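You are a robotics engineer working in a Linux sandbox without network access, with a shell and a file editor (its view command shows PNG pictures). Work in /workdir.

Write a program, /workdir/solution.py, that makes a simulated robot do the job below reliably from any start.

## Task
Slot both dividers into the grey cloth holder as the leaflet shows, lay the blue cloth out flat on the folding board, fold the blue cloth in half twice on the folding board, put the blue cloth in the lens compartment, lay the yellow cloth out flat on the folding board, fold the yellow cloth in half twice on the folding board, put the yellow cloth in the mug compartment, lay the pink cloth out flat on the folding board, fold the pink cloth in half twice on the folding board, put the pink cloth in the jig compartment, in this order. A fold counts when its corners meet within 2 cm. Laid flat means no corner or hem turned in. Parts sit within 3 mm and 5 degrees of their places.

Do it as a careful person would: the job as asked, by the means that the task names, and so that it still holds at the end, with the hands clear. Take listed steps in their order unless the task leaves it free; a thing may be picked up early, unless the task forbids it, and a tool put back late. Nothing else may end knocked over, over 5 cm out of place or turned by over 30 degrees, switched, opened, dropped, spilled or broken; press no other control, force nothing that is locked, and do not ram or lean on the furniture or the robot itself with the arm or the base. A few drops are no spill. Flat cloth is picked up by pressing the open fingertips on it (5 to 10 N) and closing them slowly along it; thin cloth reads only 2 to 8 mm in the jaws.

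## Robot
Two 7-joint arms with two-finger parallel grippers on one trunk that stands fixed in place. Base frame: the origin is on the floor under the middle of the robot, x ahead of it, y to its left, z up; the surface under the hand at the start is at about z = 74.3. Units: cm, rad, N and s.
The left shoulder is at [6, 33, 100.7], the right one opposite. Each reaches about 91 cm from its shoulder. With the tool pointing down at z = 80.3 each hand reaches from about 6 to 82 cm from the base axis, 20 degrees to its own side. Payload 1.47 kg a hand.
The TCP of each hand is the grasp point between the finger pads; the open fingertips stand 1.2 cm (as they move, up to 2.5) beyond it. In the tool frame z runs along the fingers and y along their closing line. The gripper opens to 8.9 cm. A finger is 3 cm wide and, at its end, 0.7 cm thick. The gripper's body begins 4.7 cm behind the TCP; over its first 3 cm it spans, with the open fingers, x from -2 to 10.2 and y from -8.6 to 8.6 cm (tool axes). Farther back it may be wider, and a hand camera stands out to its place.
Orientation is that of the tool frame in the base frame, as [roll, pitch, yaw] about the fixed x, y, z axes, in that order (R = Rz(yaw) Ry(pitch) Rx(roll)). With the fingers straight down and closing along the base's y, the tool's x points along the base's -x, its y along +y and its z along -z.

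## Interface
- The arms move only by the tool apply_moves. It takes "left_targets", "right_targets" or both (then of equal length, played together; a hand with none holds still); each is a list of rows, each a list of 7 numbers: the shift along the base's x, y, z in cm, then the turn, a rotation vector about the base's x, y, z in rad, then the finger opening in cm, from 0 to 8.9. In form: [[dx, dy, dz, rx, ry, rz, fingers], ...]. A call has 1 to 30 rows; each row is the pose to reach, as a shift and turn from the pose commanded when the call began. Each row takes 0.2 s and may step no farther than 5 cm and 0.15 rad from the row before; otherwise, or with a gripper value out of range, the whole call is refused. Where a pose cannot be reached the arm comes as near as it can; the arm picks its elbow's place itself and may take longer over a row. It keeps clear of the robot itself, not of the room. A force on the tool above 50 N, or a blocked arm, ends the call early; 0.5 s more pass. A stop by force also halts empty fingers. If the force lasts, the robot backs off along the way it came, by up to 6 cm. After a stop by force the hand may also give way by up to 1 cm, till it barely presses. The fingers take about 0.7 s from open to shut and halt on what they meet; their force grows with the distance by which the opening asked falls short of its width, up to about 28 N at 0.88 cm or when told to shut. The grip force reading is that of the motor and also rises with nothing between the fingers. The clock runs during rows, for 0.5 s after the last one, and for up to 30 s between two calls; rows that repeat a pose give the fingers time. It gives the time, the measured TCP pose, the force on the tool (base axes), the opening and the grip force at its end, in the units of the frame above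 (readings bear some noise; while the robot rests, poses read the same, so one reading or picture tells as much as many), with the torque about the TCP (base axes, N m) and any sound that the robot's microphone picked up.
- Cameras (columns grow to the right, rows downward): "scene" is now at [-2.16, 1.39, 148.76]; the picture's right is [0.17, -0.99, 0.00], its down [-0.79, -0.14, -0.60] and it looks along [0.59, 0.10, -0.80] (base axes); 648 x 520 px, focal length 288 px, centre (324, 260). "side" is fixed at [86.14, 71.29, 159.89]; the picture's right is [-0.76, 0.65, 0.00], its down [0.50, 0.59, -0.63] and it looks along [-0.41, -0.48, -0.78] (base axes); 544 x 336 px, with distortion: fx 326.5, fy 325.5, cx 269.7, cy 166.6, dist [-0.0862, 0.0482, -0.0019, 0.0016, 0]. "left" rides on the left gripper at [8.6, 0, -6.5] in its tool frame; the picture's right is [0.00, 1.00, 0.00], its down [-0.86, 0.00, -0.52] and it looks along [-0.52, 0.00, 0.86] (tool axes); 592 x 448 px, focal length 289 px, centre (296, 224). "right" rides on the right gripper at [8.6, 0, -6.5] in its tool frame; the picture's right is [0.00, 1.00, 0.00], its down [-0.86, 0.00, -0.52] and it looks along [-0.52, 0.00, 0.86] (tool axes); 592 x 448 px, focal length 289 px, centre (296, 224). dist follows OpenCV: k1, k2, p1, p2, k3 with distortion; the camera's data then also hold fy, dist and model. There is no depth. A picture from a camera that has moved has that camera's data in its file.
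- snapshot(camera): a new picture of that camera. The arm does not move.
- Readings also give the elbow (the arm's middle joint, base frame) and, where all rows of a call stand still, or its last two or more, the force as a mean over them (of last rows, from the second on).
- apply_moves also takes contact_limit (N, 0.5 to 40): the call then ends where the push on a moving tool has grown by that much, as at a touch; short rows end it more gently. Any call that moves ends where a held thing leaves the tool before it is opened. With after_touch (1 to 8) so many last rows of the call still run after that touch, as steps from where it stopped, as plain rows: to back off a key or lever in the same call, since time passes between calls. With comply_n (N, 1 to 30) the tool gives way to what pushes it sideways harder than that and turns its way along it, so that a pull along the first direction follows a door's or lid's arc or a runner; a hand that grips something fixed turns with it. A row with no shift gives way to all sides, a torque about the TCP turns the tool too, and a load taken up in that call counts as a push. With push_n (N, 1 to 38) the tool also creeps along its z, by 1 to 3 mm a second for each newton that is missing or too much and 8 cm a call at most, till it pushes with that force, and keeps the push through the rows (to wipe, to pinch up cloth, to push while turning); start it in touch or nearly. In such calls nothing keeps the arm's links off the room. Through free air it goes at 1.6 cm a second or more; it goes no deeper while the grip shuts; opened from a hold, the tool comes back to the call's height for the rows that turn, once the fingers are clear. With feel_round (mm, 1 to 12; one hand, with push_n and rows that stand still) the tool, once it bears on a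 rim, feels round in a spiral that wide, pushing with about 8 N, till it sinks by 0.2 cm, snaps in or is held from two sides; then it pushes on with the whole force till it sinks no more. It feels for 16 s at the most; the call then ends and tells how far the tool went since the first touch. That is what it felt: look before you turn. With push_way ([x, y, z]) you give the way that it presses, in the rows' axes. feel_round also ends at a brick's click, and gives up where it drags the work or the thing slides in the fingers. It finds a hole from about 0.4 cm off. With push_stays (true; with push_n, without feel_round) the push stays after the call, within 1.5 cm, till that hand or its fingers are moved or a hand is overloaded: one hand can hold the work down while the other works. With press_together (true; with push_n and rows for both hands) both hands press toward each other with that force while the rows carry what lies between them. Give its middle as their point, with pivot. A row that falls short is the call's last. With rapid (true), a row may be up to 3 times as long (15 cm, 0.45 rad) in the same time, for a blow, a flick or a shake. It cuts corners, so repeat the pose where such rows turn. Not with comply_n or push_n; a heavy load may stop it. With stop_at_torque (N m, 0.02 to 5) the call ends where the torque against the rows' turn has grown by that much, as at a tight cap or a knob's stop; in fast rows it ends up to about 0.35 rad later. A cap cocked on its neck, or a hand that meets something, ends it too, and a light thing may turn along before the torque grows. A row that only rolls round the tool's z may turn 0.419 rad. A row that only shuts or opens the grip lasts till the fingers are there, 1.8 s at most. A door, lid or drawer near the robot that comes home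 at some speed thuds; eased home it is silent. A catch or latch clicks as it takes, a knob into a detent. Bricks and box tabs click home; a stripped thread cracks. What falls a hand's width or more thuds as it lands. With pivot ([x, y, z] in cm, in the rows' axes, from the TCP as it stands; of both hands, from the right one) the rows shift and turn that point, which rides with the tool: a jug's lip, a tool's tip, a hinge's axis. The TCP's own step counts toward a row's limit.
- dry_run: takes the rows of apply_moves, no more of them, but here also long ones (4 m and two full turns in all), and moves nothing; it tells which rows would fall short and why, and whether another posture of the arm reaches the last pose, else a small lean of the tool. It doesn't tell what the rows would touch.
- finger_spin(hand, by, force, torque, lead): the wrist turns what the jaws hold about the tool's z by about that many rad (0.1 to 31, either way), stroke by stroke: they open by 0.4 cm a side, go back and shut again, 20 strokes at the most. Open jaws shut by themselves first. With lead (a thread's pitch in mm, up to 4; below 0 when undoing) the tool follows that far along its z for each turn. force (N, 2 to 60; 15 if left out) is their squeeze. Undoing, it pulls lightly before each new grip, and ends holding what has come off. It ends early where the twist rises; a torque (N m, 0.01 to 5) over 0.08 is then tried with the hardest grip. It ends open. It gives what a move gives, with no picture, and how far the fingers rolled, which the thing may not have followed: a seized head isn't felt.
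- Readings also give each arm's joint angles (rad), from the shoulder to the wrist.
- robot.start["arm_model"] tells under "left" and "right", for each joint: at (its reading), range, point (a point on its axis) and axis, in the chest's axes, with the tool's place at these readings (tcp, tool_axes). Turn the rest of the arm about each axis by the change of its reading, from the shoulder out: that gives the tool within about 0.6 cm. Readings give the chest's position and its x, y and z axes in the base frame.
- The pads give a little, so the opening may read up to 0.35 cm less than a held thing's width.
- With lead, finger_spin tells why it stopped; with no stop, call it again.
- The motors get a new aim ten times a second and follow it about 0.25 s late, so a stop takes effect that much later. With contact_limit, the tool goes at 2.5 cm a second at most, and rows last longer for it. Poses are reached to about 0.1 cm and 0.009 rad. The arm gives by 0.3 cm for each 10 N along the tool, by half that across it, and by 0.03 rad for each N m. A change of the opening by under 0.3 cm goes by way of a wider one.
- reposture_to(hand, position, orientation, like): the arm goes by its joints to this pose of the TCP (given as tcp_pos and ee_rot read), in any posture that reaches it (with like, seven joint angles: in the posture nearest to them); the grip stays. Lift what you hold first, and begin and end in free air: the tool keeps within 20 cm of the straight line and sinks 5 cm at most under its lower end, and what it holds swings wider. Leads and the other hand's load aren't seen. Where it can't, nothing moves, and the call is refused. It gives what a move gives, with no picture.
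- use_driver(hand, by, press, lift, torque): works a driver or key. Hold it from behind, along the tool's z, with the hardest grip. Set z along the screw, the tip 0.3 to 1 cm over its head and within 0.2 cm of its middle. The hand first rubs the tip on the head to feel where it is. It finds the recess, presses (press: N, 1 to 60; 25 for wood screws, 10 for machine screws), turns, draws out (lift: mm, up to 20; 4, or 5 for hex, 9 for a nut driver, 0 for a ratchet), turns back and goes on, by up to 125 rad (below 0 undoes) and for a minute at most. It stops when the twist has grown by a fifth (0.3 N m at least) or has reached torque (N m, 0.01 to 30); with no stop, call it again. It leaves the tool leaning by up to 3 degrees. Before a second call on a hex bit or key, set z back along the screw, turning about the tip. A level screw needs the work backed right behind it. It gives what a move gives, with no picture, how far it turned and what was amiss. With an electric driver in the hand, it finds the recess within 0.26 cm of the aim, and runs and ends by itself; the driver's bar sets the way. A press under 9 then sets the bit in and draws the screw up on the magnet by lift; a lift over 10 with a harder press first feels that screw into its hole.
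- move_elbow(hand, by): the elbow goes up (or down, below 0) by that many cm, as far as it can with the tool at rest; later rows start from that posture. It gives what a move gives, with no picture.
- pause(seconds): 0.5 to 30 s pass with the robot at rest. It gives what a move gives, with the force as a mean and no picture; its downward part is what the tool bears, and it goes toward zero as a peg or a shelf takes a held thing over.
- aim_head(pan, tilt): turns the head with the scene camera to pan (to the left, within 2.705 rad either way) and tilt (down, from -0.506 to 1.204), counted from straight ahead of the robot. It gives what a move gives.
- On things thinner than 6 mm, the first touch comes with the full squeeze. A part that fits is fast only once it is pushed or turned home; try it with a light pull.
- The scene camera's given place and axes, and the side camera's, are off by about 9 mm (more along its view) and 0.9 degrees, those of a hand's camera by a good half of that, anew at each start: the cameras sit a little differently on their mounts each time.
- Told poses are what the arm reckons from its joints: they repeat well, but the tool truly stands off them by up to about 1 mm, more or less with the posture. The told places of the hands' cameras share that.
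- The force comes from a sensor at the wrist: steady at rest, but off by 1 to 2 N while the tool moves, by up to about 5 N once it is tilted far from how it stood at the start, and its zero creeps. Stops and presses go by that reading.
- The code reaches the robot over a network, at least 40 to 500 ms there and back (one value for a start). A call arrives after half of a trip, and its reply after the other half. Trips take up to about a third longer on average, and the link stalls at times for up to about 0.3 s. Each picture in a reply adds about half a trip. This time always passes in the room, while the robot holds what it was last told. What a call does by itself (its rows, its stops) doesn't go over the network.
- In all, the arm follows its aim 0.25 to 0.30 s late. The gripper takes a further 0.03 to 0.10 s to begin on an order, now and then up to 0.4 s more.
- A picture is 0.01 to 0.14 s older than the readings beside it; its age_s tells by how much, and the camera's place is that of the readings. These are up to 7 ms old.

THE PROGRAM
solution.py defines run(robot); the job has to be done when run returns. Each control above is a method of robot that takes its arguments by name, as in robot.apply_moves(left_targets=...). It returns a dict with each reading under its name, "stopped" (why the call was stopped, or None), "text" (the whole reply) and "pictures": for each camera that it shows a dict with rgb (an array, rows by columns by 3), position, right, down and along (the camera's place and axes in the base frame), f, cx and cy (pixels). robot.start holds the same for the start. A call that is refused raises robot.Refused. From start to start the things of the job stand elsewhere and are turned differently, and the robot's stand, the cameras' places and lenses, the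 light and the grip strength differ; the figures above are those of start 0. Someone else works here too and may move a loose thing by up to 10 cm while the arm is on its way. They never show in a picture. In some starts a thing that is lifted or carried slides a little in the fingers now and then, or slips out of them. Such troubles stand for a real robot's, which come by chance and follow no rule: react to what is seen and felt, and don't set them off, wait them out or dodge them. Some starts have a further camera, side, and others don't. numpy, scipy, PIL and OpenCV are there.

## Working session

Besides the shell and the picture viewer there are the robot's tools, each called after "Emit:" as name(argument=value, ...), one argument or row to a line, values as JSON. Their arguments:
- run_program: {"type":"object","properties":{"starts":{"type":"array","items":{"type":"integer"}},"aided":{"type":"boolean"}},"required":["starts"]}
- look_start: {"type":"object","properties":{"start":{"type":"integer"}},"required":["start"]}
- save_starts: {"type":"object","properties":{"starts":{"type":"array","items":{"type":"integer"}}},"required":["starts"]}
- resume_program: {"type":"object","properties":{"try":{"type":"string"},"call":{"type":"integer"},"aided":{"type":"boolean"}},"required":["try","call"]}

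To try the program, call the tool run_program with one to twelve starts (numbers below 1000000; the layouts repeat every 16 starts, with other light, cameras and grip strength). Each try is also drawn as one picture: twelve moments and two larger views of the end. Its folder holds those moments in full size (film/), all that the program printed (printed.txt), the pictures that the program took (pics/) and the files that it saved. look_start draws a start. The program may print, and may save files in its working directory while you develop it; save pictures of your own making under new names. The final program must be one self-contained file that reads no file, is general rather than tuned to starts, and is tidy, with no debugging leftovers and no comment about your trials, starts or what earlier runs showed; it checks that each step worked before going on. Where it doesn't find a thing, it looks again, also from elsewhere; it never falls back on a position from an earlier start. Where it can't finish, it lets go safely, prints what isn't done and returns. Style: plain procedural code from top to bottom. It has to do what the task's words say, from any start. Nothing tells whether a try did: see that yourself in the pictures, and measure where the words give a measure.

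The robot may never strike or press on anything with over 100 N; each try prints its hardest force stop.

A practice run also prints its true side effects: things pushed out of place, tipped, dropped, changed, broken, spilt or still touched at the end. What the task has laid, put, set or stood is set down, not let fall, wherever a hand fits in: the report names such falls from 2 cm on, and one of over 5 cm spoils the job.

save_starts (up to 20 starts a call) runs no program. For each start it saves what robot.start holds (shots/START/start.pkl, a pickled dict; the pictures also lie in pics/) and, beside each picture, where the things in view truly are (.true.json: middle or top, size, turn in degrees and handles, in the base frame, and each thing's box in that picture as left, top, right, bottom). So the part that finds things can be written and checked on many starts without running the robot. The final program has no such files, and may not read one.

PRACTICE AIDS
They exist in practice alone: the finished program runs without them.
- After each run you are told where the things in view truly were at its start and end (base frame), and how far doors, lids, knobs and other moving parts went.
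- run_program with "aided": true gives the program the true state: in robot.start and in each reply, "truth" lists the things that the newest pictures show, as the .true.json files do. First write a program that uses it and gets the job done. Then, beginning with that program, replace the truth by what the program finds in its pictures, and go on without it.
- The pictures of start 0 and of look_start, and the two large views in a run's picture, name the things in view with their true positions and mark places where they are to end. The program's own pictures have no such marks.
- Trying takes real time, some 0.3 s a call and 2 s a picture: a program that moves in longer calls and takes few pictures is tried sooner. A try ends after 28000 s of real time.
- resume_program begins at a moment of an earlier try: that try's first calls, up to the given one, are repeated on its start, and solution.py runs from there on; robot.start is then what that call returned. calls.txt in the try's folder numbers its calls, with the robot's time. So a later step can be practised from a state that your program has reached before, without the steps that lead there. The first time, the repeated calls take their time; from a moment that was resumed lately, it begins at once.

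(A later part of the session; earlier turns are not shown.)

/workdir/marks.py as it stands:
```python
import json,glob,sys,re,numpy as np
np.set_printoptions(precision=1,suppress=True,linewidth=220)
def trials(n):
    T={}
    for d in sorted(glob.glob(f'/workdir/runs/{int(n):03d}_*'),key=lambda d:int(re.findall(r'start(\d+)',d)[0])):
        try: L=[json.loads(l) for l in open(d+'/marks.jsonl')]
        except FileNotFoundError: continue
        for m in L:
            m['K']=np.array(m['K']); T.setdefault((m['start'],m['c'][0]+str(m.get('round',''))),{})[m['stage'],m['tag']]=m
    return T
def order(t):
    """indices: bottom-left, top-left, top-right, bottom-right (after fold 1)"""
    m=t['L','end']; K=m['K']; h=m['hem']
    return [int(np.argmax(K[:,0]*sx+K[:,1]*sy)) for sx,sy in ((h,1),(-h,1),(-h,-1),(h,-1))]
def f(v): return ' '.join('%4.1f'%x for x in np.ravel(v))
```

```bash
cd /workdir && cat src/60_fold.py src/99_run.py
```

```text
# ---------------------------------------------------------------- folding and stowing

def corner_in_view(job, hand, colour, guess, outward):
    """The tip of the corner that points that way near a place, or else the middle of the board."""
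    view = look(job, hand)
    points = level_grid(guess - 7, guess + 7, job["board"][2] + 0.4, 10)
    covered = cv2.medianBlur(resample(view, cloth_share(view, colour), points)[0], 3) > 0.5
    found = points[covered, :2]
    return found[(found @ heading(outward)).argmax()] if len(found) else job["board"][:2]


def lower_hem(job, colour, leeway):
    """The middle and yaw of the hem ahead of the hands, and the hand at its flatter end. None if it is curled or askew."""
    forward = job["board"][3]
    ends = {h: corner_in_view(job, h, colour, board_point(job, 7, SIDE[h] * CLOTH / 2), forward + SIDE[h] * np.pi / 4)
            for h in HANDS}
    V.update(seen_left=rnd(ends["left"] - job["board"][:2]), seen_right=rnd(ends["right"] - job["board"][:2])); mark(job, colour, "servo" if job["pose"]["left"][2] > 79 else "servo2")  #D
    hem = ends["left"] - ends["right"]
    slack, askew = max(CLOTH - 0.5 - np.linalg.norm(hem), 0), wrapped(bearing(hem) - np.pi / 2 - forward)
    if slack > 1.4 + leeway or abs(askew) > 0.11 + 0.03 * leeway:
        return None
    neat = "left" if askew < 0 else "right"
    middle = (ends["left"] + ends["right"]) / 2 - min(slack / 2, 13 * abs(askew)) * outer_side(neat, forward)
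    return middle, forward + askew, neat


def corners_at(job, colour, outline, direction):
    """The layers' corners, from a close look at the folded cloth's corner that points this way."""
    corner = max(quadrangle(outline), key=lambda point: point @ heading(direction))
    place = np.append(corner, job["board"][2] + 0.7)
    tag, DBG["tag"] = DBG["tag"], "c %s %s %.3f %.3f %.3f" % (DBG["stage"], colour, *corner, direction)  #D
    found = layer_corners(look_at(job, nearer_hand(job, middle_of(outline)), place, 19), colour, place, direction)
    DBG["tag"] = tag; V["gap"] = rnd(gap_between(found)); V["tips"] = rnd([p - job["board"][:2] for p in found]); mark(job, colour, "gap")  #D
    return found


def match_corners(job, colour, middle, yaw, neat):
    """Stroke the strip's top corners out to where they belong on the lower ones. True if they then meet."""
    outward = {h: outer_side(h, yaw) for h in HANDS}
    for strokes_left in (2, 1, 0):
        stacks = {h: layer_corners(look(job, h), colour, np.append(middle + (CLOTH / 2 - 1) * outward[h], job["board"][2] + 0.4),
                                   yaw + SIDE[h] * np.pi / 4) for h in HANDS}
        V["stacks"] = [rnd([p - job["board"][:2] for p in stacks[h]]) for h in HANDS]; V["neat"] = neat; mark(job, colour, "match")  #D
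        if not all(stacks.values()):
            return False
        short = {h: max((stacks[h] - stacks[h][0]) @ outward[h]) - CREEP * (h == neat) for h in HANDS}
        hand = max(HANDS, key=short.get)
        if short[hand] < 0.65 or not strokes_left:
            break
        start = stacks[hand][0] - 0.9 * outward[hand] - INSET * heading(yaw)
        stroke(job, hand, start - 19 * outward[hand], start, start + (short[hand] + 0.3) * outward[hand])
    return all(gap_between(found) < 1.9 and np.ptp(np.dot(found, heading(yaw))) < 1.4 for found in stacks.values())


def fold_once(job, colour, outline, attempt):
    """Lift the flat cloth by its far corners, lay its lower half down and bring those corners back on to its end.

    Gives the side of the strip's neater end, 1 for left and -1 for right, or None if the fold did not come out well."""
    forward = job["board"][3]
    grips, apart = hem_grips(job, edge_towards(quadrangle(outline), forward)[:2])
    apart += 0.3 * (CLOTH - 2 * BITE - apart)
    if not take_hem(job, colour, outline, grips):
        return None
    draw_out(job, apart, [(4, HANG + 4), (15, HANG + 4), (15, HANG - 1), (7, HANG - 5.5), (-8, 7), (-5, 10.5), (-2, 10), (1, 6)])
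    hem = lower_hem(job, colour, min(attempt / 2, 1))
    if hem is None or not holds_cloth(job, HANDS):
        spread(job, apart)
        swivel(job, find_cloth(job, colour, job["board"][:2]), np.pi / (1 + attempt % 2))      # curling corners are better held
        return None
    steer_hem(job, *hem[:2], apart, [(0, INSET + 1.5, 2.8, 1.5), (0, INSET + 0.3, 1.7, 0.7)])
    middle, yaw, neat = lower_hem(job, colour, 1) or hem
    lay_hem(job, middle - INSET * heading(yaw) - 0.1 * outer_side(neat, yaw), yaw, apart, 0.35, 1)
    met = match_corners(job, colour, middle, yaw, neat)
    mark(job, colour, "end")  #D
    if met:
        return SIDE[neat]
    stage("U", colour)  #D
    peel(job, colour, forward)
    return None


def unfold(job, colour, hems, side):
    """Open a cloth on the board that is folded twice, from this side, and has its four hems in a direction."""
    stage("U", colour)  #D
    forward, outline = job["board"][3], find_cloth(job, colour, job["board"][:2])
    if np.abs(on_board(job, middle_of(outline))).max() < BOARD / 2:
        a, b = edge_towards(quadrangle(outline), hems)[:2]
        shove(job, middle_of(outline), bearing(b - a), job["board"][:2], wrapped(forward + np.pi / 2 - bearing(b - a)))
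        peel(job, colour, forward - side * np.pi / 2, 0.5 + 0.15 * side, 2)
        peel(job, colour, forward)


def rolled(hold, xy, z, roll, opening=0.0):
    """The pose with the lower fingertip at a place and the fingers pointing forward by the roll.

    A hold tells which way is forward, to which side the camera stands out and how far the wrist leans to the left."""
    forward, side, pitch = hold
    turn = Rotation.from_euler("xyz", [-pitch, -roll, forward]).as_matrix()
    middle = np.append(xy, z) + turn @ [np.sign(roll) * opening / 2, 0, -drawn_back(opening)]
    return pose_of(middle, turn @ tool_axes(pose(xy, z, side * np.pi / 2)), forward + side * np.pi / 2, opening)


def scoop(job, hand, point, hold, depth, thickness):
    """Grip the cloth flat where it hangs over the table's edge: one finger lifts it from below, the other shuts on it.

    True if what the fingers then hold is within a range of thickness."""
    corner = FINGER / 2 * np.sin(hold[2])
    under = min(job["front"] - on_board(job, point)[0] - 0.3 - corner * np.sin(SCOOP_ROLL), 0.6 * depth)
    room = np.clip(point[0] - PLATFORM - 3, 0, 1)
    way_in = [(7, 6), (-0.4, 3), (-0.9, 1.2)]
    way_under = [(-0.45, -0.3), (0.55 - room, -2.1 - 0.3 * room), (under - 0.05, -2.2 - 0.7 * room)]
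    way_up = [(under, 0.6), (depth - 0.4, 0.9)]

    def take(course, opening=7.9, **options):
        way = [rolled(hold, point + x * heading(hold[0]), job["table"] + corner + z,
                      SCOOP_ROLL - 0.11 * (1 - room) * (z < 0), opening) for x, z in course]
        return move(job, {hand: way}, **options)

    park(job, [OTHER[hand]])
    if take(way_in[:2]):
        under_cloth = take(way_in[2:] + way_under, step=0.5, contact_limit=8) or job["pose"][hand][2] < job["table"] + 1
        for _ in range(3 * (under_cloth and take(way_up, step=0.5, contact_limit=8))):
            take([(depth, 1.0)], 0, step=0.4, hold=3)
            mark(job, DBG["colour"], "pinched")  #D
            if job["reply"][hand + "_opening"] < thickness[0]:
                break
            if job["reply"][hand + "_opening"] < thickness[1]:
                return True
            take([(depth - 0.2, 1.4)], 2.4, step=0.3, hold=2)       # a hem that stands on edge props the fingers apart
        take(way_up[1:] * int(under_cloth) + way_in[:0:-1], step=0.5)
    take(way_in[:1])
    return False


def grip_at_edge(job, hand, colour, outline, side, aside, share, hold, layers):
    """Turn one side of the cloth to the robot, slide it out over the table's edge and grip it at a share of its length.

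    Gives the cloth's corners, with the two that droop reckoned from the far ones, and the depth of the grip, or None."""
    order = [0, 1, 2, 3] if side < 0 else [1, 0, 3, 2]
    a, b, c, d = edge_towards(quadrangle(outline), job["board"][3] + side * np.pi / 2)[order]
    lengths = np.linalg.norm([a - d, b - c], axis=1)
    lengthwise, misses = layers == 2, 0
    inside = 12.0 if lengthwise else 7.2
    for _ in range(10):
        depth = SCOOP_DEPTH[layers] + 0.6 * (misses > 0)
        thickness = 0.135 + (0.06 - 0.008 * misses) * layers, 0.31 + 0.06 * layers + 0.15 * misses
        goal = board_point(job, job["front"] - 0.3 - 0.6 * depth + inside, aside)
        outward = bearing(b - a) + side * (np.pi / 2 + 0.07) if lengthwise else bearing(c - d) + side * np.pi / 2
        turn = wrapped(job["board"][3] + np.pi - outward)
        point = (a + b) / 2 + ((share - 0.5) * (b - a) @ heading(outward) - inside) * heading(outward)
        log("@edge", rnd(turn), rnd(goal - point), rnd(on_board(job, [a, b, c, d]), 1))  #D
        if abs(turn) > 0.04 * layers or np.any(np.abs(on_board(job, goal) - on_board(job, point)) > (0.35, 1.8)):
            shove(job, point, outward + (not lengthwise) * np.pi / 2, goal, turn)
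        elif V.update(fig=rnd(on_board(job, [a, b, c, d])), misses=misses) or mark(job, colour, "ready"): pass  #D
        elif scoop(job, hand, a + share * (b - a), hold, depth, thickness):
            return a, b, c, d, depth
        else:
            misses += 1
        outline = find_cloth(job, colour, goal + (lengths[0] / 2 - inside) * heading(job["board"][3]), 42, 0.2 * layers)
        mark(job, colour, "shoved")  #D
        a, b, c, d = edge_towards(quadrangle(outline), job["board"][3] + np.pi)[order]
        if np.abs(np.linalg.norm([a - d, b - c], axis=1) - lengths).max() > 3.5:
            break
        a, b = d + lengths[0] * unit(a - d), c + lengths[1] * unit(b - c)
    return None


def carry(job, hand, way, step, hold=0):
    """Move the hand with the cloth in it. If that is lost on the way, the hand opens and goes up."""
    move(job, {hand: way}, step=step, hold=hold)
    if holds_cloth(job, [hand]):
        return True
    let_cloth_go(job, [hand])
    return False


def slip_out(job, hand, goal, hold, z, roll, travel):
    """Raise the upper finger and draw the lower one out from under the edge."""
    back = -np.sign(roll) * heading(hold[0])
    mark(job, DBG["colour"], "held")  #D
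    move(job, {hand: rolled(hold, goal, z, roll, 2.4)}, step=0.3, hold=2)
    move(job, {hand: [rolled(hold, goal + travel * back, z + 0.3, roll * 0.7, 2.4),
                      rolled(hold, goal + (travel + 0.4) * back, z + 5, roll * 0.5, 2.4)]}, step=0.8)
    mark(job, DBG["colour"], "out")  #D


def pin_and_open(job, hand, goal, hold, floor):
    """Hold the cloth down with the upper finger and take the lower one away, so that it drags no layer along."""
    move(job, {hand: rolled(hold, goal, floor + 0.9, 0.26)}, step=0.5)
    touch_down(job, hand, floor - 0.3)
    mark(job, DBG["colour"], "held")  #D
    z, ahead = job["pose"][hand][2], heading(hold[0])
    way = [rolled(hold, goal + (0.2 - w) * ahead, z - 0.3 * w / (w + 0.7), 0.3 / (w + 0.7), w) for w in (0.5, 0.5, 0.5, 1.2, 1.9, 2.6)]
    move(job, {hand: way}, step=0.2, hold=2)
    mark(job, DBG["colour"], "pinned")  #D
    move(job, {hand: [changed(way[-1], by=(0, 0, 1)), changed(way[-1], by=(*-0.8 * ahead, 5))]}, step=0.8)
    mark(job, DBG["colour"], "out")  #D


def pat(job, hand, point, outward):
    """Press the edge of a cloth down with the shut fingers, coming from inside so that it can't turn in."""
    yaw = job["pose"][hand][3]
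    course = [(4.5, 7), (4.5, 3.4), (2.2, 2.4), (1.5, 1.5)]
    move(job, {hand: [holding_pose(job, hand, point - x * heading(outward), job["board"][2] + z, yaw, (0, 0))
                      for x, z in course]}, step=1.5)
    touch_down(job, hand, job["board"][2], step=0.4)
    mark(job, DBG["colour"], "pat")  #D
    clear_cloth(job, [hand])


def midline(job):
    """Where the robot's middle lies across the board."""
    return on_board(job, np.mean(list(job["shoulder"].values()), axis=0))[1]


def fold_again(job, colour, side, attempt):
    """Take the strip's end of this side at the table's edge and lay it on the other end. The outline then, or None."""
    forward = job["board"][3]
    outline = find_cloth(job, colour, job["board"][:2], 38, 0.4)
    aside = np.clip(midline(job) + 8, -8, 8)
    pitch = np.clip((midline(job) - aside - 2) / 60, 0, 0.6)
    share, low, roll = V.get("share", 0.6), 1.8 + FINGER / 2 * np.sin(pitch), -0.4
    grip = fills(outline, (CLOTH, CLOTH / 2), 3.6) and grip_at_edge(
        job, "left", colour, outline, side, aside, share, (forward, -1, pitch), 2)
    if not grip:
        return None
    a, b, c, d, depth = grip
    ahead, start = unit(c - b), a + share * (b - a) + depth * heading(forward)
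    hold = wrapped(2 * bearing(ahead) - forward, forward), -1, pitch
    goal = c + (start - b) - (2 * (start - b) @ ahead + FLAP + (np.linalg.norm(c - b) - CLOTH) / 2) * ahead
    arc = [rolled(hold, start + (goal - start) * (t / 2 + (1 - np.cos(np.pi * t)) / 4),
                  job["board"][2] + low - 0.9 * (1 - t) + 8.3 * np.sin(np.pi * t),
                  np.interp(t, (0, 0.45, 0.67, 1), (SCOOP_ROLL, V.get("over", roll), roll + 0.1, roll)))
           for t in np.linspace(0, 1, 13)[1:]]
    if not carry(job, "left", arc[:8], 1.6):
        return None
    stack = bearing(ahead) + side * np.pi / 4
    lowest = corner_in_view(job, "left", colour, c, stack)
    V["lowest"] = rnd(lowest - job["board"][:2]); mark(job, colour, "apex")  #D
    slid = np.clip((lowest - c) @ ahead, -1.2, 0.5) * ahead
    if not carry(job, "left", [changed(q, by=slid) for q in arc[8:]], 1.6):
        return None
    slip_out(job, "left", goal + slid, hold, job["board"][2] + low, roll, depth + 0.5)
    pat(job, "left", c + slid + 1.7 * unit(d - c), bearing(ahead))
    outline = find_cloth(job, colour, (c + d) / 2 - CLOTH / 4 * ahead, 30, 0.8)
    V["fig"] = rnd(on_board(job, quadrangle(outline))); mark(job, colour, "end")  #D
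    if fills(outline, (CLOTH / 2 + 0.5, CLOTH / 2 + 0.5), 2.8):
        found = corners_at(job, colour, outline, stack)
        V["gap"] = rnd(gap_between(found + [c + slid])); mark(job, colour, "gap")  #D
        if found and gap_between(found + [c + slid]) < min(1.75 + 0.1 * attempt, 2):
            return outline
    unfold(job, colour, forward + side * np.pi / 2, side)
    return None


def stow(job, colour, outline, side):
    """Take the folded cloth by its hems, tip it up, and tip it down again in its compartment. True if it lies there."""
    forward, centre = job["board"][3], from_frame(job["holder"], LABELS[colour])[:2]
    floor = job["board"][2] + HOLDER_FLOOR
    aside = min(max(midline(job) - 3, -8), midline(job) + 8) if midline(job) < 12 else midline(job) - 7
    hold, share, low, roll = (forward, 1, 0), 0.78, 1.25, 0.42
    grip = grip_at_edge(job, "right", colour, outline, side, aside, share, hold, 4)
    if grip is None:
        return False
    a, b, _, _, depth = grip
    point, hang, angles = a + share * (b - a), CLOTH / 2 - 0.3 - depth, np.linspace(0, np.pi / 2, 6)
    up = [rolled(hold, point + (depth + 0.9 * hang * (1 - np.cos(t))) * heading(forward),
                 floor + 1 + hang * np.sin(t), SCOOP_ROLL - 0.15 * t) for t in angles[1:]]
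    cramped = np.linalg.norm(centre - job["shoulder"]["right"][:2]) < 50 or centre[0] < PLATFORM + 30
    hold = wrapped(job["holder"][3], forward, np.pi / 2) - cramped * np.pi / 2, 1, 0
    ahead, spine = heading(hold[0]), heading(hold[0] - side * np.pi / 2)
    goal = centre + (depth - 5.3) * ahead - 3.4 * spine
    down = [rolled(hold, goal + 0.9 * hang * (1 - np.cos(t)) * ahead, floor + low + (hang + 1 - low) * np.sin(t),
                   roll - 0.15 * t) for t in angles[::-1]]
    down = [within_reach(job, "right", q) for q in [changed(down[0], by=(*-3 * ahead, z)) for z in (9, 2.5)] + down]
    if not (carry(job, "right", up + [changed(up[-1], by=(0, 0, 9))], 1.6) and carry(job, "right", down[:1], 2.5, 2)
            and not mark(job, colour, "up")  #D
            and carry(job, "right", down[1:], 1.2)):
        return False
    pin_and_open(job, "right", goal, hold, floor)
    pat(job, "right", centre - 6.2 * ahead - 5.0 * spine, hold[0] + np.pi)
    outline = find_cloth(job, colour, centre, 30, 0.8)
    V["fig"] = rnd(on_board(job, quadrangle(outline))); mark(job, colour, "end")  #D
    if (np.linalg.norm(middle_of(outline) - centre) < 2.5 and 0.2 < area_of(outline) / CLOTH ** 2 < 0.33
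            and gap_between(corners_at(job, colour, outline, bearing(-ahead - spine))) < 1.95):
        return True
    stage("U", colour); mark(job, colour, "unfold")  #D
    lift_out(job, point_on_side(outline, bearing(spine), 0.5) - 2.8 * spine, bearing(spine))
    unfold(job, colour, bearing(-ahead), side)
    return False


# ---------------------------------------------------------------- the job

def put_away(job, colour):
    """Lay a cloth out, fold it twice and stow it. After a step that did not come out well, begin it anew."""
    place = None
    for attempt in range(8):
        DBG["round"] = attempt; variants(job, colour, attempt); stage("L", colour)  #D
        outline = lay_out(job, colour, place)
        place = job["board"][:2]
        stage("F1", colour)  #D
        side = fold_once(job, colour, outline, attempt)
        stage("F2", colour)  #D
        outline = None if side is None else fold_again(job, colour, side, attempt)
        stage("S", colour)  #D
        if outline is not None and stow(job, colour, outline, side):
            return
    raise Unfinished("its folds would not come out well")


def let_all_go(job):
    """Set down whatever a hand still holds, open the fingers and take the hands up."""
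    for hand in HANDS:
        if job["opening"][hand] == 0 and job["reply"][hand + "_opening"] > 0.02:
            touch_down(job, hand, WORK_LEVEL + 1.5, step=0.5)
        set_fingers(job, [hand], min(job["reply"][hand + "_opening"] + 2, WIDE), 3)
        rise(job, [hand], WORK_LEVEL + 20, step=2)


def run(robot):
    job = connect(robot)
    steps = [(f"slot the {colour} divider", slot_divider, colour) for colour in SLOTS]
    steps += [(f"lay out, fold and stow the {colour} cloth", put_away, colour) for colour in LABELS]
    try:
        survey(job)
        while steps:
            _, step, colour = steps[0]
            step(job, colour)
            steps.pop(0)
        park(job)
    except (Unfinished, robot.Refused) as trouble:
        log("@FAIL", trouble)  #D
        let_all_go(job)
        print(f"Stopped, as {trouble}. Not done: " + "; ".join(text for text, _, _ in steps))
```

```bash
cd /workdir && cat src/20_camera.py src/45_outline.py exp/dbg.py
```

```text
# ---------------------------------------------------------------- seeing

def photo(job, camera):
    return dict(job["robot"].snapshot(camera=camera)["pictures"][camera], camera=camera)


def mounted(picture, mounts):
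    """The picture with its camera's place and axes corrected for how it sits on its mount."""
    mount = mounts.get(picture["camera"], np.zeros(6))
    axes = np.column_stack([picture["right"], picture["down"], picture["along"]])
    return dict(picture, eye=picture["position"] + axes @ mount[:3],
                axes=axes @ Rotation.from_rotvec(mount[3:6]).as_matrix())


def look(job, camera):
    return mounted(photo(job, camera), job["mount"])


def project(view, points):
    local = (np.asarray(points, float) - view["eye"]) @ view["axes"]
    return local[..., :2] / np.maximum(local[..., 2:], 1e-3) * view["f"] + [view["cx"], view["cy"]] - 0.5


def rays(view, pixels):
    flat = (np.asarray(pixels, float) + 0.5 - [view["cx"], view["cy"]]) / view["f"]
    return np.concatenate([flat, np.ones_like(flat[..., :1])], axis=-1) @ view["axes"].T


def on_level(view, pixels, z):
    way = rays(view, pixels)
    return view["eye"] + way * (z - view["eye"][2]) / way[..., 2:]


def in_picture(view, pixels, margin=2):
    size = np.array(view["rgb"].shape[1::-1])
    return np.all((pixels >= margin) & (pixels <= size - 1 - margin), axis=-1)


def level_grid(low, high, z, per_cm):
    """Points of a level rectangle, with x along the columns and y along the rows."""
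    xs, ys = np.meshgrid(*(np.arange(a, b, 1 / per_cm) for a, b in zip(low, high)))
    return np.dstack([xs, ys, np.full_like(xs, z)])


def resample(view, image, points):
    """What an image of this view shows at a grid of points, and which of them it shows."""
    pixels = np.clip(project(view, points), -9, 9999).astype(np.float32)
    return cv2.remap(image, pixels[..., 0], pixels[..., 1], cv2.INTER_LINEAR), in_picture(view, pixels)


def viewing_pose(job, hand, target, height, yaw, slant):
    """A pose whose camera looks down on the target past the open fingers, as steeply as it can."""
    target = np.asarray(target, float)[:3]
    outward = heading(azimuth(job, hand, target))
    for more in np.arange(0, 0.8, 0.04):
        q = pose((0, 0), 0, yaw, 0.33 * heading(yaw) + slant + more * outward, WIDE)
        axes = tool_axes(q)
        q[:3] = target - axes @ (height * np.array([-np.sin(0.33), 0, np.cos(0.33)]) + CAMERA_AT)
        if stretch(job, hand, q) < ARM_LENGTH - 3:
            break
    return q


def look_at(job, hand, target, height=34.0, yaw=None, slant=(0.0, 0.0)):
    ahead = azimuth(job, hand, target)
    yaw = ahead if yaw is None else wrapped(yaw, ahead)
    move(job, {hand: viewing_pose(job, hand, target, height, yaw, slant)}, hold=2)
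    return look(job, hand)


def colourfulness(view, colour):
    """Per pixel, the saturation if the hue is that of the named colour, and else zero."""
    hue, spread = HUES[colour]
    hsv = cv2.cvtColor(cv2.GaussianBlur(view["rgb"].astype(np.float32), (0, 0), 0.7), cv2.COLOR_RGB2HSV)
    near = np.abs(wrapped(hsv[..., 0], hue, 360) - hue) < spread
    return hsv[..., 1] * near * (hsv[..., 2] > 20)


def patches(mask, least):
    """Outlines of a mask's patches of at least so many pixels, the largest first."""
    found = cv2.findContours(mask.astype(np.uint8), cv2.RETR_EXTERNAL, cv2.CHAIN_APPROX_NONE)[0]
    return sorted((c[:, 0] for c in found if cv2.contourArea(c) >= least), key=cv2.contourArea, reverse=True)


def middle_of(outline):
    moments = cv2.moments(np.asarray(outline, np.float32))
    return np.array([moments["m10"], moments["m01"]]) / moments["m00"]


# ---------------------------------------------------------------- the shape of a cloth

def cross(a, b):
    return a[..., 0] * b[..., 1] - a[..., 1] * b[..., 0]


def area_of(outline):
    return cross(outline, np.roll(outline, -1, axis=0)).sum() / 2


def depth_in(outline, point):
    """How far a point lies inside an outline; below zero outside."""
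    return cv2.pointPolygonTest(outline.astype(np.float32), (float(point[0]), float(point[1])), True)


def blurred_within(image, part, blur):
    """The image, blurred with no regard to what lies outside a part of it."""
    return cv2.GaussianBlur(image * part, (0, 0), blur) / (cv2.GaussianBlur(part, (0, 0), blur) + 1e-4)


def cloth_share(view, colour):
    """Per pixel, the part of it that is covered by something of the cloth's colour."""
    sure = colourfulness(view, colour) > (0.45 if colour == "yellow" else 0.25)
    sure = cv2.morphologyEx(sure.astype(np.uint8), cv2.MORPH_OPEN, np.ones((3, 3)))
    tint = cv2.GaussianBlur(view["rgb"].astype(np.float32), (0, 0), 0.6) @ np.float32(TINTS[colour])
    inner, outer = cv2.erode(sure, np.ones((5, 5))), 1 - cv2.dilate(sure, np.ones((7, 7)))
    high, low = (blurred_within(tint, np.float32(part), 2.5) for part in (inner, outer))
    share = np.clip((tint - low) / np.maximum(high - low, 12), 0, 1)
    return np.where(inner | outer, inner, share).astype(np.float32)


def evenly_spaced(outline):
    """The outline, smoothed, running anticlockwise, with a point every millimetre."""
    outline = gaussian_filter1d(outline[::int(np.sign(area_of(outline)))], 1.5, axis=0, mode="wrap")
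    closed = np.vstack([outline, outline[:1]])
    run = np.append(0, np.cumsum(np.linalg.norm(np.diff(closed, axis=0), axis=1)))
    return np.transpose([np.interp(np.arange(0, run[-1], 0.1), run, c) for c in closed.T])


def cloth_outline(view, colour, z):
    """The outline of the cloth as if it lay at this height, or None. Labels and table legs are too slim for it."""
    share = cloth_share(view, colour)
    points = level_grid((5, -110), (110, 100), z, 2)
    covered = (resample(view, share, points)[0] > 0.5).astype(np.uint8)
    depth = cv2.distanceTransform(covered, cv2.DIST_L2, 5) / 2
    if depth.max() < 3.3:
        return None
    parts = cv2.connectedComponents(covered)[1]
    rough = points[(parts == parts.flat[depth.argmax()]) & (depth > 2.2), :2]
    fine = level_grid(rough.min(axis=0) - 8, rough.max(axis=0) + 8, z, 10)
    outline = patches(resample(view, share, fine)[0] > 0.5, 0)[0]
    return evenly_spaced(fine[outline[:, 1], outline[:, 0], :2])


def fitted_line(points):
    """A point on the best line through these points, its direction along them, and their scatter."""
    middle = points.mean(axis=0)
    way = np.linalg.svd(points - middle, full_matrices=False)[2][0]
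    way *= np.sign((points[-1] - points[0]) @ way)
    return middle, way, np.std(cross(points - middle, way))


def stretch_of(outline, first, last):
    return outline.take(range(first, last if last > first else last + len(outline)), axis=0, mode="wrap")


def corners_of(outline):
    """The outline's corners in turn. Their flaw is 0 if sharp and square, and about 1 if doubtful."""
    before, after = outline - np.roll(outline, 25, axis=0), np.roll(outline, -25, axis=0) - outline
    bend = gaussian_filter1d(np.arctan2(cross(before, after), (before * after).sum(axis=1)), 2, mode="wrap")
    found = []
    for i in np.flatnonzero((bend > 0.5) & (bend == maximum_filter1d(bend, 51, mode="wrap"))):
        a, into, rough_a = fitted_line(stretch_of(outline, i - 55, i - 10))
        b, out, rough_b = fitted_line(stretch_of(outline, i + 10, i + 55))
        place = a + into * cross(b - a, out) / max(cross(into, out), 0.3)
        blunt = np.linalg.norm(stretch_of(outline, i - 15, i + 15) - place, axis=1).min()
        askew = np.arctan2(cross(into, out), into @ out) - np.pi / 2
        flaw = np.linalg.norm([askew / 0.6, blunt / 1.2, rough_a / 0.35, rough_b / 0.35])
        found.append({"index": i, "place": place if blunt < 0.7 else outline[i], "flaw": min(flaw, 1.5)})
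    return found


def edges_of(outline):
    """The long stretches between two corners, with a flaw that is low for a whole edge of the cloth."""
    found = []
    for first, last in itertools.permutations(corners_of(outline), 2):
        chord = last["place"] - first["place"]
        between = stretch_of(outline, first["index"], last["index"])
        bulge = np.abs(cross(between - first["place"], unit(chord))).max()
        spare = np.linalg.norm(chord) - CLOTH
        misfit = spare / 1.5 if spare > 0 else min(-spare / 5, 0.7 - spare / 15)
        if HANDS_APART + 3 < np.linalg.norm(chord) and bulge < 6:
            found.append({"ends": (first["place"], last["place"]), "span": np.linalg.norm(chord),
                          "length": min(max(len(between) / 10, CLOTH + spare), CLOTH + spare + 2, CLOTH),
                          "flaw": np.linalg.norm([first["flaw"], last["flaw"], bulge / 3, misfit])})
    return found


def quadrangle(outline):
    """The four-sided figure that fits an outline: its corners, anticlockwise."""
    box = cv2.boxPoints(cv2.minAreaRect(outline.astype(np.float32)))
    ends = sorted(np.linalg.norm(outline - corner, axis=1).argmin() for corner in box)
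    sides = [stretch_of(outline, first, last) for first, last in zip(ends, np.roll(ends, -1))]
    found = []
    for before, after in zip(sides[-1:] + sides[:-1], sides):
        (a, into, _), (b, out, _) = fitted_line(before[-70:][:62]), fitted_line(after[:70][-62:])
        found.append(a + into * cross(b - a, out) / max(cross(into, out), 0.3))
    return np.array(found)


def edge_towards(figure, direction):
    """The figure's corners, beginning with the two of the side that faces a direction."""
    middles = (figure + np.roll(figure, -1, axis=0)) / 2 - figure.mean(axis=0)
    return np.roll(figure, -np.argmax([unit(middle) @ heading(direction) for middle in middles]), axis=0)


def side_lengths(figure):
    return np.linalg.norm(np.roll(figure, -1, axis=0) - figure, axis=1)


def fills(outline, sides, slack):
    """True if the outline is that of a rectangle with these two sides, or one that is shorter by up to the slack."""
    figure = quadrangle(outline)
    missing = max(-depth_in(outline, corner) for corner in figure)
    spare = np.sort(side_lengths(figure)) - np.repeat(sorted(sides), 2)
    return (area_of(outline) > np.prod(np.subtract(sides, 0.58 * slack)) and missing < slack / 2
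            and -slack < spare.min() and spare.max() < slack / 2)


def lies_flat(outline, leeway=0.0):
    """True if the outline is that of the whole cloth, with no corner or hem turned in."""
    box = cv2.boxPoints(cv2.minAreaRect(outline.astype(np.float32)))
    diagonals = [unit(corner - box.mean(axis=0)) for corner in box]
    tips = np.array([outline[(outline @ way).argmax()] for way in diagonals])
    blunt = max(np.ptp(cross(outline[(tip - outline) @ way < 1], way)) for tip, way in zip(tips, diagonals))
    return (area_of(outline) > (0.915 - 0.025 * leeway) * CLOTH ** 2 and blunt < 3.4 + 0.6 * leeway
            and side_lengths(tips).min() > CLOTH - 2.3 - 0.6 * leeway)


def whole_square(outline):
    """The corners that the cloth would have if it were smoothed out from its best corner."""
    def fit(axes):
        local = outline @ axes.T
        return np.sum((local - local.min(axis=0)).min(axis=1) < 1.2) - 60 * max(np.ptp(local, axis=0).max() - CLOTH - 1, 0)

    axes = max((np.array([heading(yaw), heading(yaw + np.pi / 2)]) for yaw in np.arange(0, 2 * np.pi, 0.02)), key=fit)
    return ((outline @ axes.T).min(axis=0) + 0.2 + CLOTH * np.array([(0, 0), (1, 0), (1, 1), (0, 1)])) @ axes


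def layer_corners(view, colour, place, outward):
    """The corners that show of a folded cloth's layers, near a place where they point in a direction.

    Those that stick out are tips of the outline. That of the top layer is where two edges meet that shade what is below."""
    points = level_grid(place[:2] - 8, place[:2] + 8, place[2], 15)
    covered = np.float32(resample(view, cloth_share(view, colour), points)[0] > 0.5)
    inner = cv2.erode(covered, np.ones((3, 3)))
    light = resample(view, np.log(view["rgb"].astype(np.float32).max(axis=2) + 5), points)[0]
    steps, rim = (np.dstack(np.gradient(image)[::-1]) for image in (
        blurred_within(light, inner, 1.2) - blurred_within(light, inner, 3.5), cv2.GaussianBlur(covered, (0, 0), 1.2)))
    grain = np.median(np.append(np.abs(steps[inner > 0]), 0))
    edges = steps * inner[..., None] / max(0.006, 3.4 * grain) + 6 * rim
    arms = np.zeros((2, *light.shape))
    for (arm, side), askew in itertools.product(zip(arms, (1, -1)), np.linspace(-0.4, 0.4, 13)):
        facing, line = outward + side * np.pi / 4 + askew, np.zeros((101, 101), np.float32)
        cv2.line(line, (50, 50), np.int32(50.5 + 49 * heading(facing + side * np.pi / 2)), 1)
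        np.maximum(arm, cv2.filter2D(np.clip(-edges @ heading(facing), 0, 1), -1, line / line.sum()), out=arm)
    disc = cv2.getStructuringElement(cv2.MORPH_ELLIPSE, (15, 15))
    near = np.linalg.norm(points - place, axis=2) < 4.5

    def peaks(image, least):
        return points[near & (image > least) & (image == cv2.dilate(image, np.ones((7, 7)))), :2]

    squares = sorted(peaks(cv2.GaussianBlur(arms.min(axis=0), (0, 0), 1.2), 0.65), key=lambda p: p @ heading(outward))
    return [*squares[:1], *peaks(covered * cv2.filter2D(1 - covered, -1, disc / disc.sum()), 0.6)]


def gap_between(corners):
    """How far the farthest two of these corners lie apart."""
    return max((np.linalg.norm(a - b) for a in corners for b in corners), default=CLOTH)


import time, pickle, builtins
def log(*a):
    with open("log.txt", "a") as f: f.write(" ".join(map(str, a)) + "\n")
def rnd(a, n=2): return np.round(np.asarray(a, float), n).tolist()
DBG = {"n": 0, "truth": None, "calls": 0}
_send = send
def send(job, rows, **options):
    import inspect
    t = time.time()
    r = _send(job, rows, **options)
    DBG["truth"] = r.get("truth") or DBG["truth"]; DBG["calls"] += 1
    who = ">".join([f.function for f in inspect.stack(0)[1:5] if f.function not in ("move", "g", "<module>", "_run_code", "_run_module_as_main")][:2][::-1])
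    s = f"  #{DBG['calls']} [{who}] t={r['time']}"
    for h in rows:
        s += f" | {h[0]} {rnd(job['pose'][h][:6])} F={r[h+'_wrist_force']} o={r[h+'_opening']} g={r[h+'_grasp_force']}"
        if DBG.get("joints"): s += f" T={r[h+'_ft_torque']} j={rnd(r[h+'_joint angles'])}"
    extra = [l[:170] for l in r["text"].split("\n") if not l.startswith(("time", "stops so far", "left_", "right_", "chest", "head pan", "left joints", "right joints"))]
    extra = ["TOUCH" if "changed by as much as was asked" in e else "!! " + e for e in extra]
    log(s, *extra)
    if DBG.get('show'): show(DBG['show'])
    return r
_photo = photo
def photo(job, camera):
    r = job["robot"].snapshot(camera=camera); DBG["calls"] += 1
    p = dict(r["pictures"][camera], camera=camera)
    DBG["truth"] = r.get("truth") or DBG["truth"]
    DBG["n"] += 1
    p["id"] = DBG["n"]
    d = dict(p, truth=r.get("truth"), mount={h: m.copy() for h, m in job["mount"].items()}, pose={h: q.copy() for h, q in job["pose"].items()}, tag=DBG.get("tag"),
             known={k: job[k] for k in ("board", "holder", "shoulder", "tint") if k in job})
    d["rgb"] = cv2.imencode(".png", p["rgb"])[1]
    pickle.dump(d, open(f"p{DBG['n']:03d}.pkl", "wb"))
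    log(f"  #{DBG['calls']} photo p{DBG['n']:03d} {camera} {DBG.get('tag')}")
    return p
def truth(name):
    T = DBG["truth"]
    for t in (T["things"] if isinstance(T, dict) else T or []):
        if t["name"] == name: return t
def show(name):
    t = truth(name)
    log("   TRUTH", name, None if t is None else {k: t[k] for k in t if k not in ("name", "box", "size")})
def short(r):
    if isinstance(r, np.ndarray): return rnd(r) if r.size < 20 else r.shape
    if isinstance(r, (float, np.floating)): return round(float(r), 2)
    if isinstance(r, np.bool_): return bool(r)
    if isinstance(r, (tuple, list)): return [short(x) for x in r[:6]]
    if isinstance(r, dict): return "view" if "rgb" in r else "job" if "robot" in r else {k: short(x) for k, x in r.items()}
    return r
def traced(*names):
    for name in names:
        def wrap(f, name):
            def g(*a, **k):
                old = DBG.get("tag"); DBG["tag"] = name
                try: r = f(*a, **k)
                finally: DBG["tag"] = old
                log("@" + name, *[x for x in a if isinstance(x, str)], "->", str(short(r)).replace(",", "").replace("'", "")[:300]); return r
            return g
        globals()[name] = wrap(globals()[name], name)
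def layout():
    return int(np.argmin(np.linalg.norm(np.array([[50.0, 13.5, 42.8, 45.5], [50.0, -1.5, 42.3, 26.6], [40.0, -21.5, 33.3, 11.3], [50.0, 13.5, 42.8, 45.9], [45.0, -6.5, 35.3, 20.9], [45.0, 3.5, 35.7, 30.3], [50.0, 3.5, 42.0, 37.3], [45.0, -1.5, 37.6, 30.0], [45.0, 3.5, 39.4, 35.0], [45.0, 3.5, 37.0, 34.0], [45.0, 3.5, 38.0, 36.1], [45.0, 3.5, 36.4, 34.9], [50.0, 13.5, 40.8, 45.5], [40.0, -31.5, 34.0, 3.1], [50.0, 8.5, 44.8, 41.0], [55.0, 3.5, 50.0, 34.2]]) - (truth("folding board")["top"][:2] + truth("blue cloth")["centre"][:2]), axis=1)))
```

```bash
cd /workdir && cat u.py st.py lc.py
```

```text
from st import *
# u.py N : story of each round
for name,L,t in rounds(sys.argv[1]):
    s=name+' '
    i=idx(t) if ('L','end') in t else None
    for m in L:
        g,st=m['tag'],m['stage']; o=min(99,int(100*m['open'])); K=m['K']
        if re.match('fetch|pull$|turn|spread|unfold',g): s+=g[0]+'%d'%o
        elif g=='peel': s+=' P%d'%o
        elif g=='hooked': s+='[%.2f %.2f]'%(m['V']['roll'],min(h[3] for h in m['hands'].values()))
        elif g=='end' and st=='L': s+=' flat%d'%o
        elif g=='end' and st=='F1': K=K[i]; s+=' F1 %.1f %.1f'%(D(K[:2]),D(K[2:]))
        elif g=='end': s+=' %s %.1f'%(st,D(K))+(' (%.1f)'%D(K,3) if st=='S' else '')
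    print(s,'@%d'%L[-1]['t'],*[L[-1]['V'].get(k) for k in sys.argv[2:]])
from marks import *
D=lambda K,n=2:np.linalg.norm((K[:,None]-K[None])[...,:n],axis=2).max()
def rounds(n):
    for d in sorted(glob.glob(f'/workdir/runs/{int(n):03d}_*'),key=lambda d:int(d.split('start')[-1])):
        try: A=[json.loads(l) for l in open(d+'/marks.jsonl')]
        except FileNotFoundError: continue
        for m in A: m['K']=np.array(m['K'])
        for c in ('blue','yellow','pink'):
            for r in range(20):
                L=[m for m in A if m['c']==c and m['round']==r]
                if L: yield '%3d%s%d'%(L[0]['start'],c[0],r),L,{(m['stage'],m['tag']):m for m in L}
def idx(t):
    K=t['L','end']['K']; return [int(np.argmax(K[:,0]*sx+K[:,1]*sy)) for sx,sy in ((-1,1),(1,1),(1,-1),(-1,-1))]
if __name__=='__main__':
  for name,L,t in rounds(sys.argv[1]):
    acts=''.join(m['tag'][0]+('%d'%min(99,100*m['open']) if len(sys.argv)>2 else '') for m in L if m['stage']=='L' and re.match('fetch|pull$|turn|spread|unfold|comb|over',m['tag']))
    s=name+' %-6s'%acts
    if ('L','end') in t: s+=' %.2f'%t['L','end']['open']; i=idx(t)
    if ('F1','end') in t:
        K=t['F1','end']['K'][i]; s+=' F1 %s |%s z%.1f'%(f((K[1]-K[0])[:2]),f((K[2]-K[3])[:2]),K[:,2].max())
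    elif ('F1','servo') in t: V=t['F1','servo']['V']; s+=' abort %s %s'%(f(V['seen_left']),f(V['seen_right']))
    if ('F2','end') in t:
        K=t['F2','end']['K'][i]; s+=' F2 %s z%.1f D %.1f'%(f((K[3]-K[0])[:2]),K[:,2].max(),D(K))
    if ('S','end') in t: K=t['S','end']['K']; s+=' S %.1f (%.1f)'%(D(K),D(K,3))
    print(s,'@%d'%L[-1]['t'],*[L[-1]['V'].get(k) for k in sys.argv[3:]])
from off import *
import json
# lc.py run:start+colour:first:count,... cols px  -> contrast views of the looks
def ctile(p,c,k,text,half=17):
    o=cloth_outline(p,c,74.5); mid=(o.min(0)+o.max(0))/2
    pts=level_grid(mid-half,mid+half,74.5,k); im=resample(p,p['rgb'].astype(np.float32),pts)[0]; mask=resample(p,cloth_share(p,c),pts)[0]>0.5
    g=im.mean(axis=2); med=np.median(g[mask])
    im=np.clip(np.where(mask[...,None],np.clip((g/med-1)*2+1,0.15,2)[...,None]*np.array([140,140,140]),[60,90,60]),0,255).astype(np.uint8)
    for q in p['T'].get(c+' cloth',{}).get('own_corners',[]):
        u=(on_level(p,project(p,q),74.5)[:2]-mid+half)*k; cv2.circle(im,tuple(int(x) for x in u.round()),2,(255,0,0),-1)
    return label(up(im),text)
if __name__=='__main__':
  ims=[]; n=int(sys.argv[2]); k=float(sys.argv[3])
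  for a in sys.argv[1].split(','):
    r,s,c,first,cnt=re.match(r'(\d+):(\d+)(\D):(-?\d+):(\d+)',a).groups(); c={'b':'blue','y':'yellow','p':'pink'}[c]
    d=f'/workdir/runs/{int(r):03d}_start{s}'
    M=[m for m in map(json.loads,open(d+'/marks.jsonl')) if m['c']==c and re.match('fetch|pull$|turn|spread|unfold|end|peel|flap|over',m['tag'])][int(first):][:int(cnt)]
    ims+=[ctile(load(f"{d}/p{m['pic']:03d}.pkl"),c,k,f"{s}{c[0]}{m['round']} {m['pic']} {m['tag']}") for m in M]
  mont(ims,'/workdir/view/a.png',n,1); print(len(ims))
```

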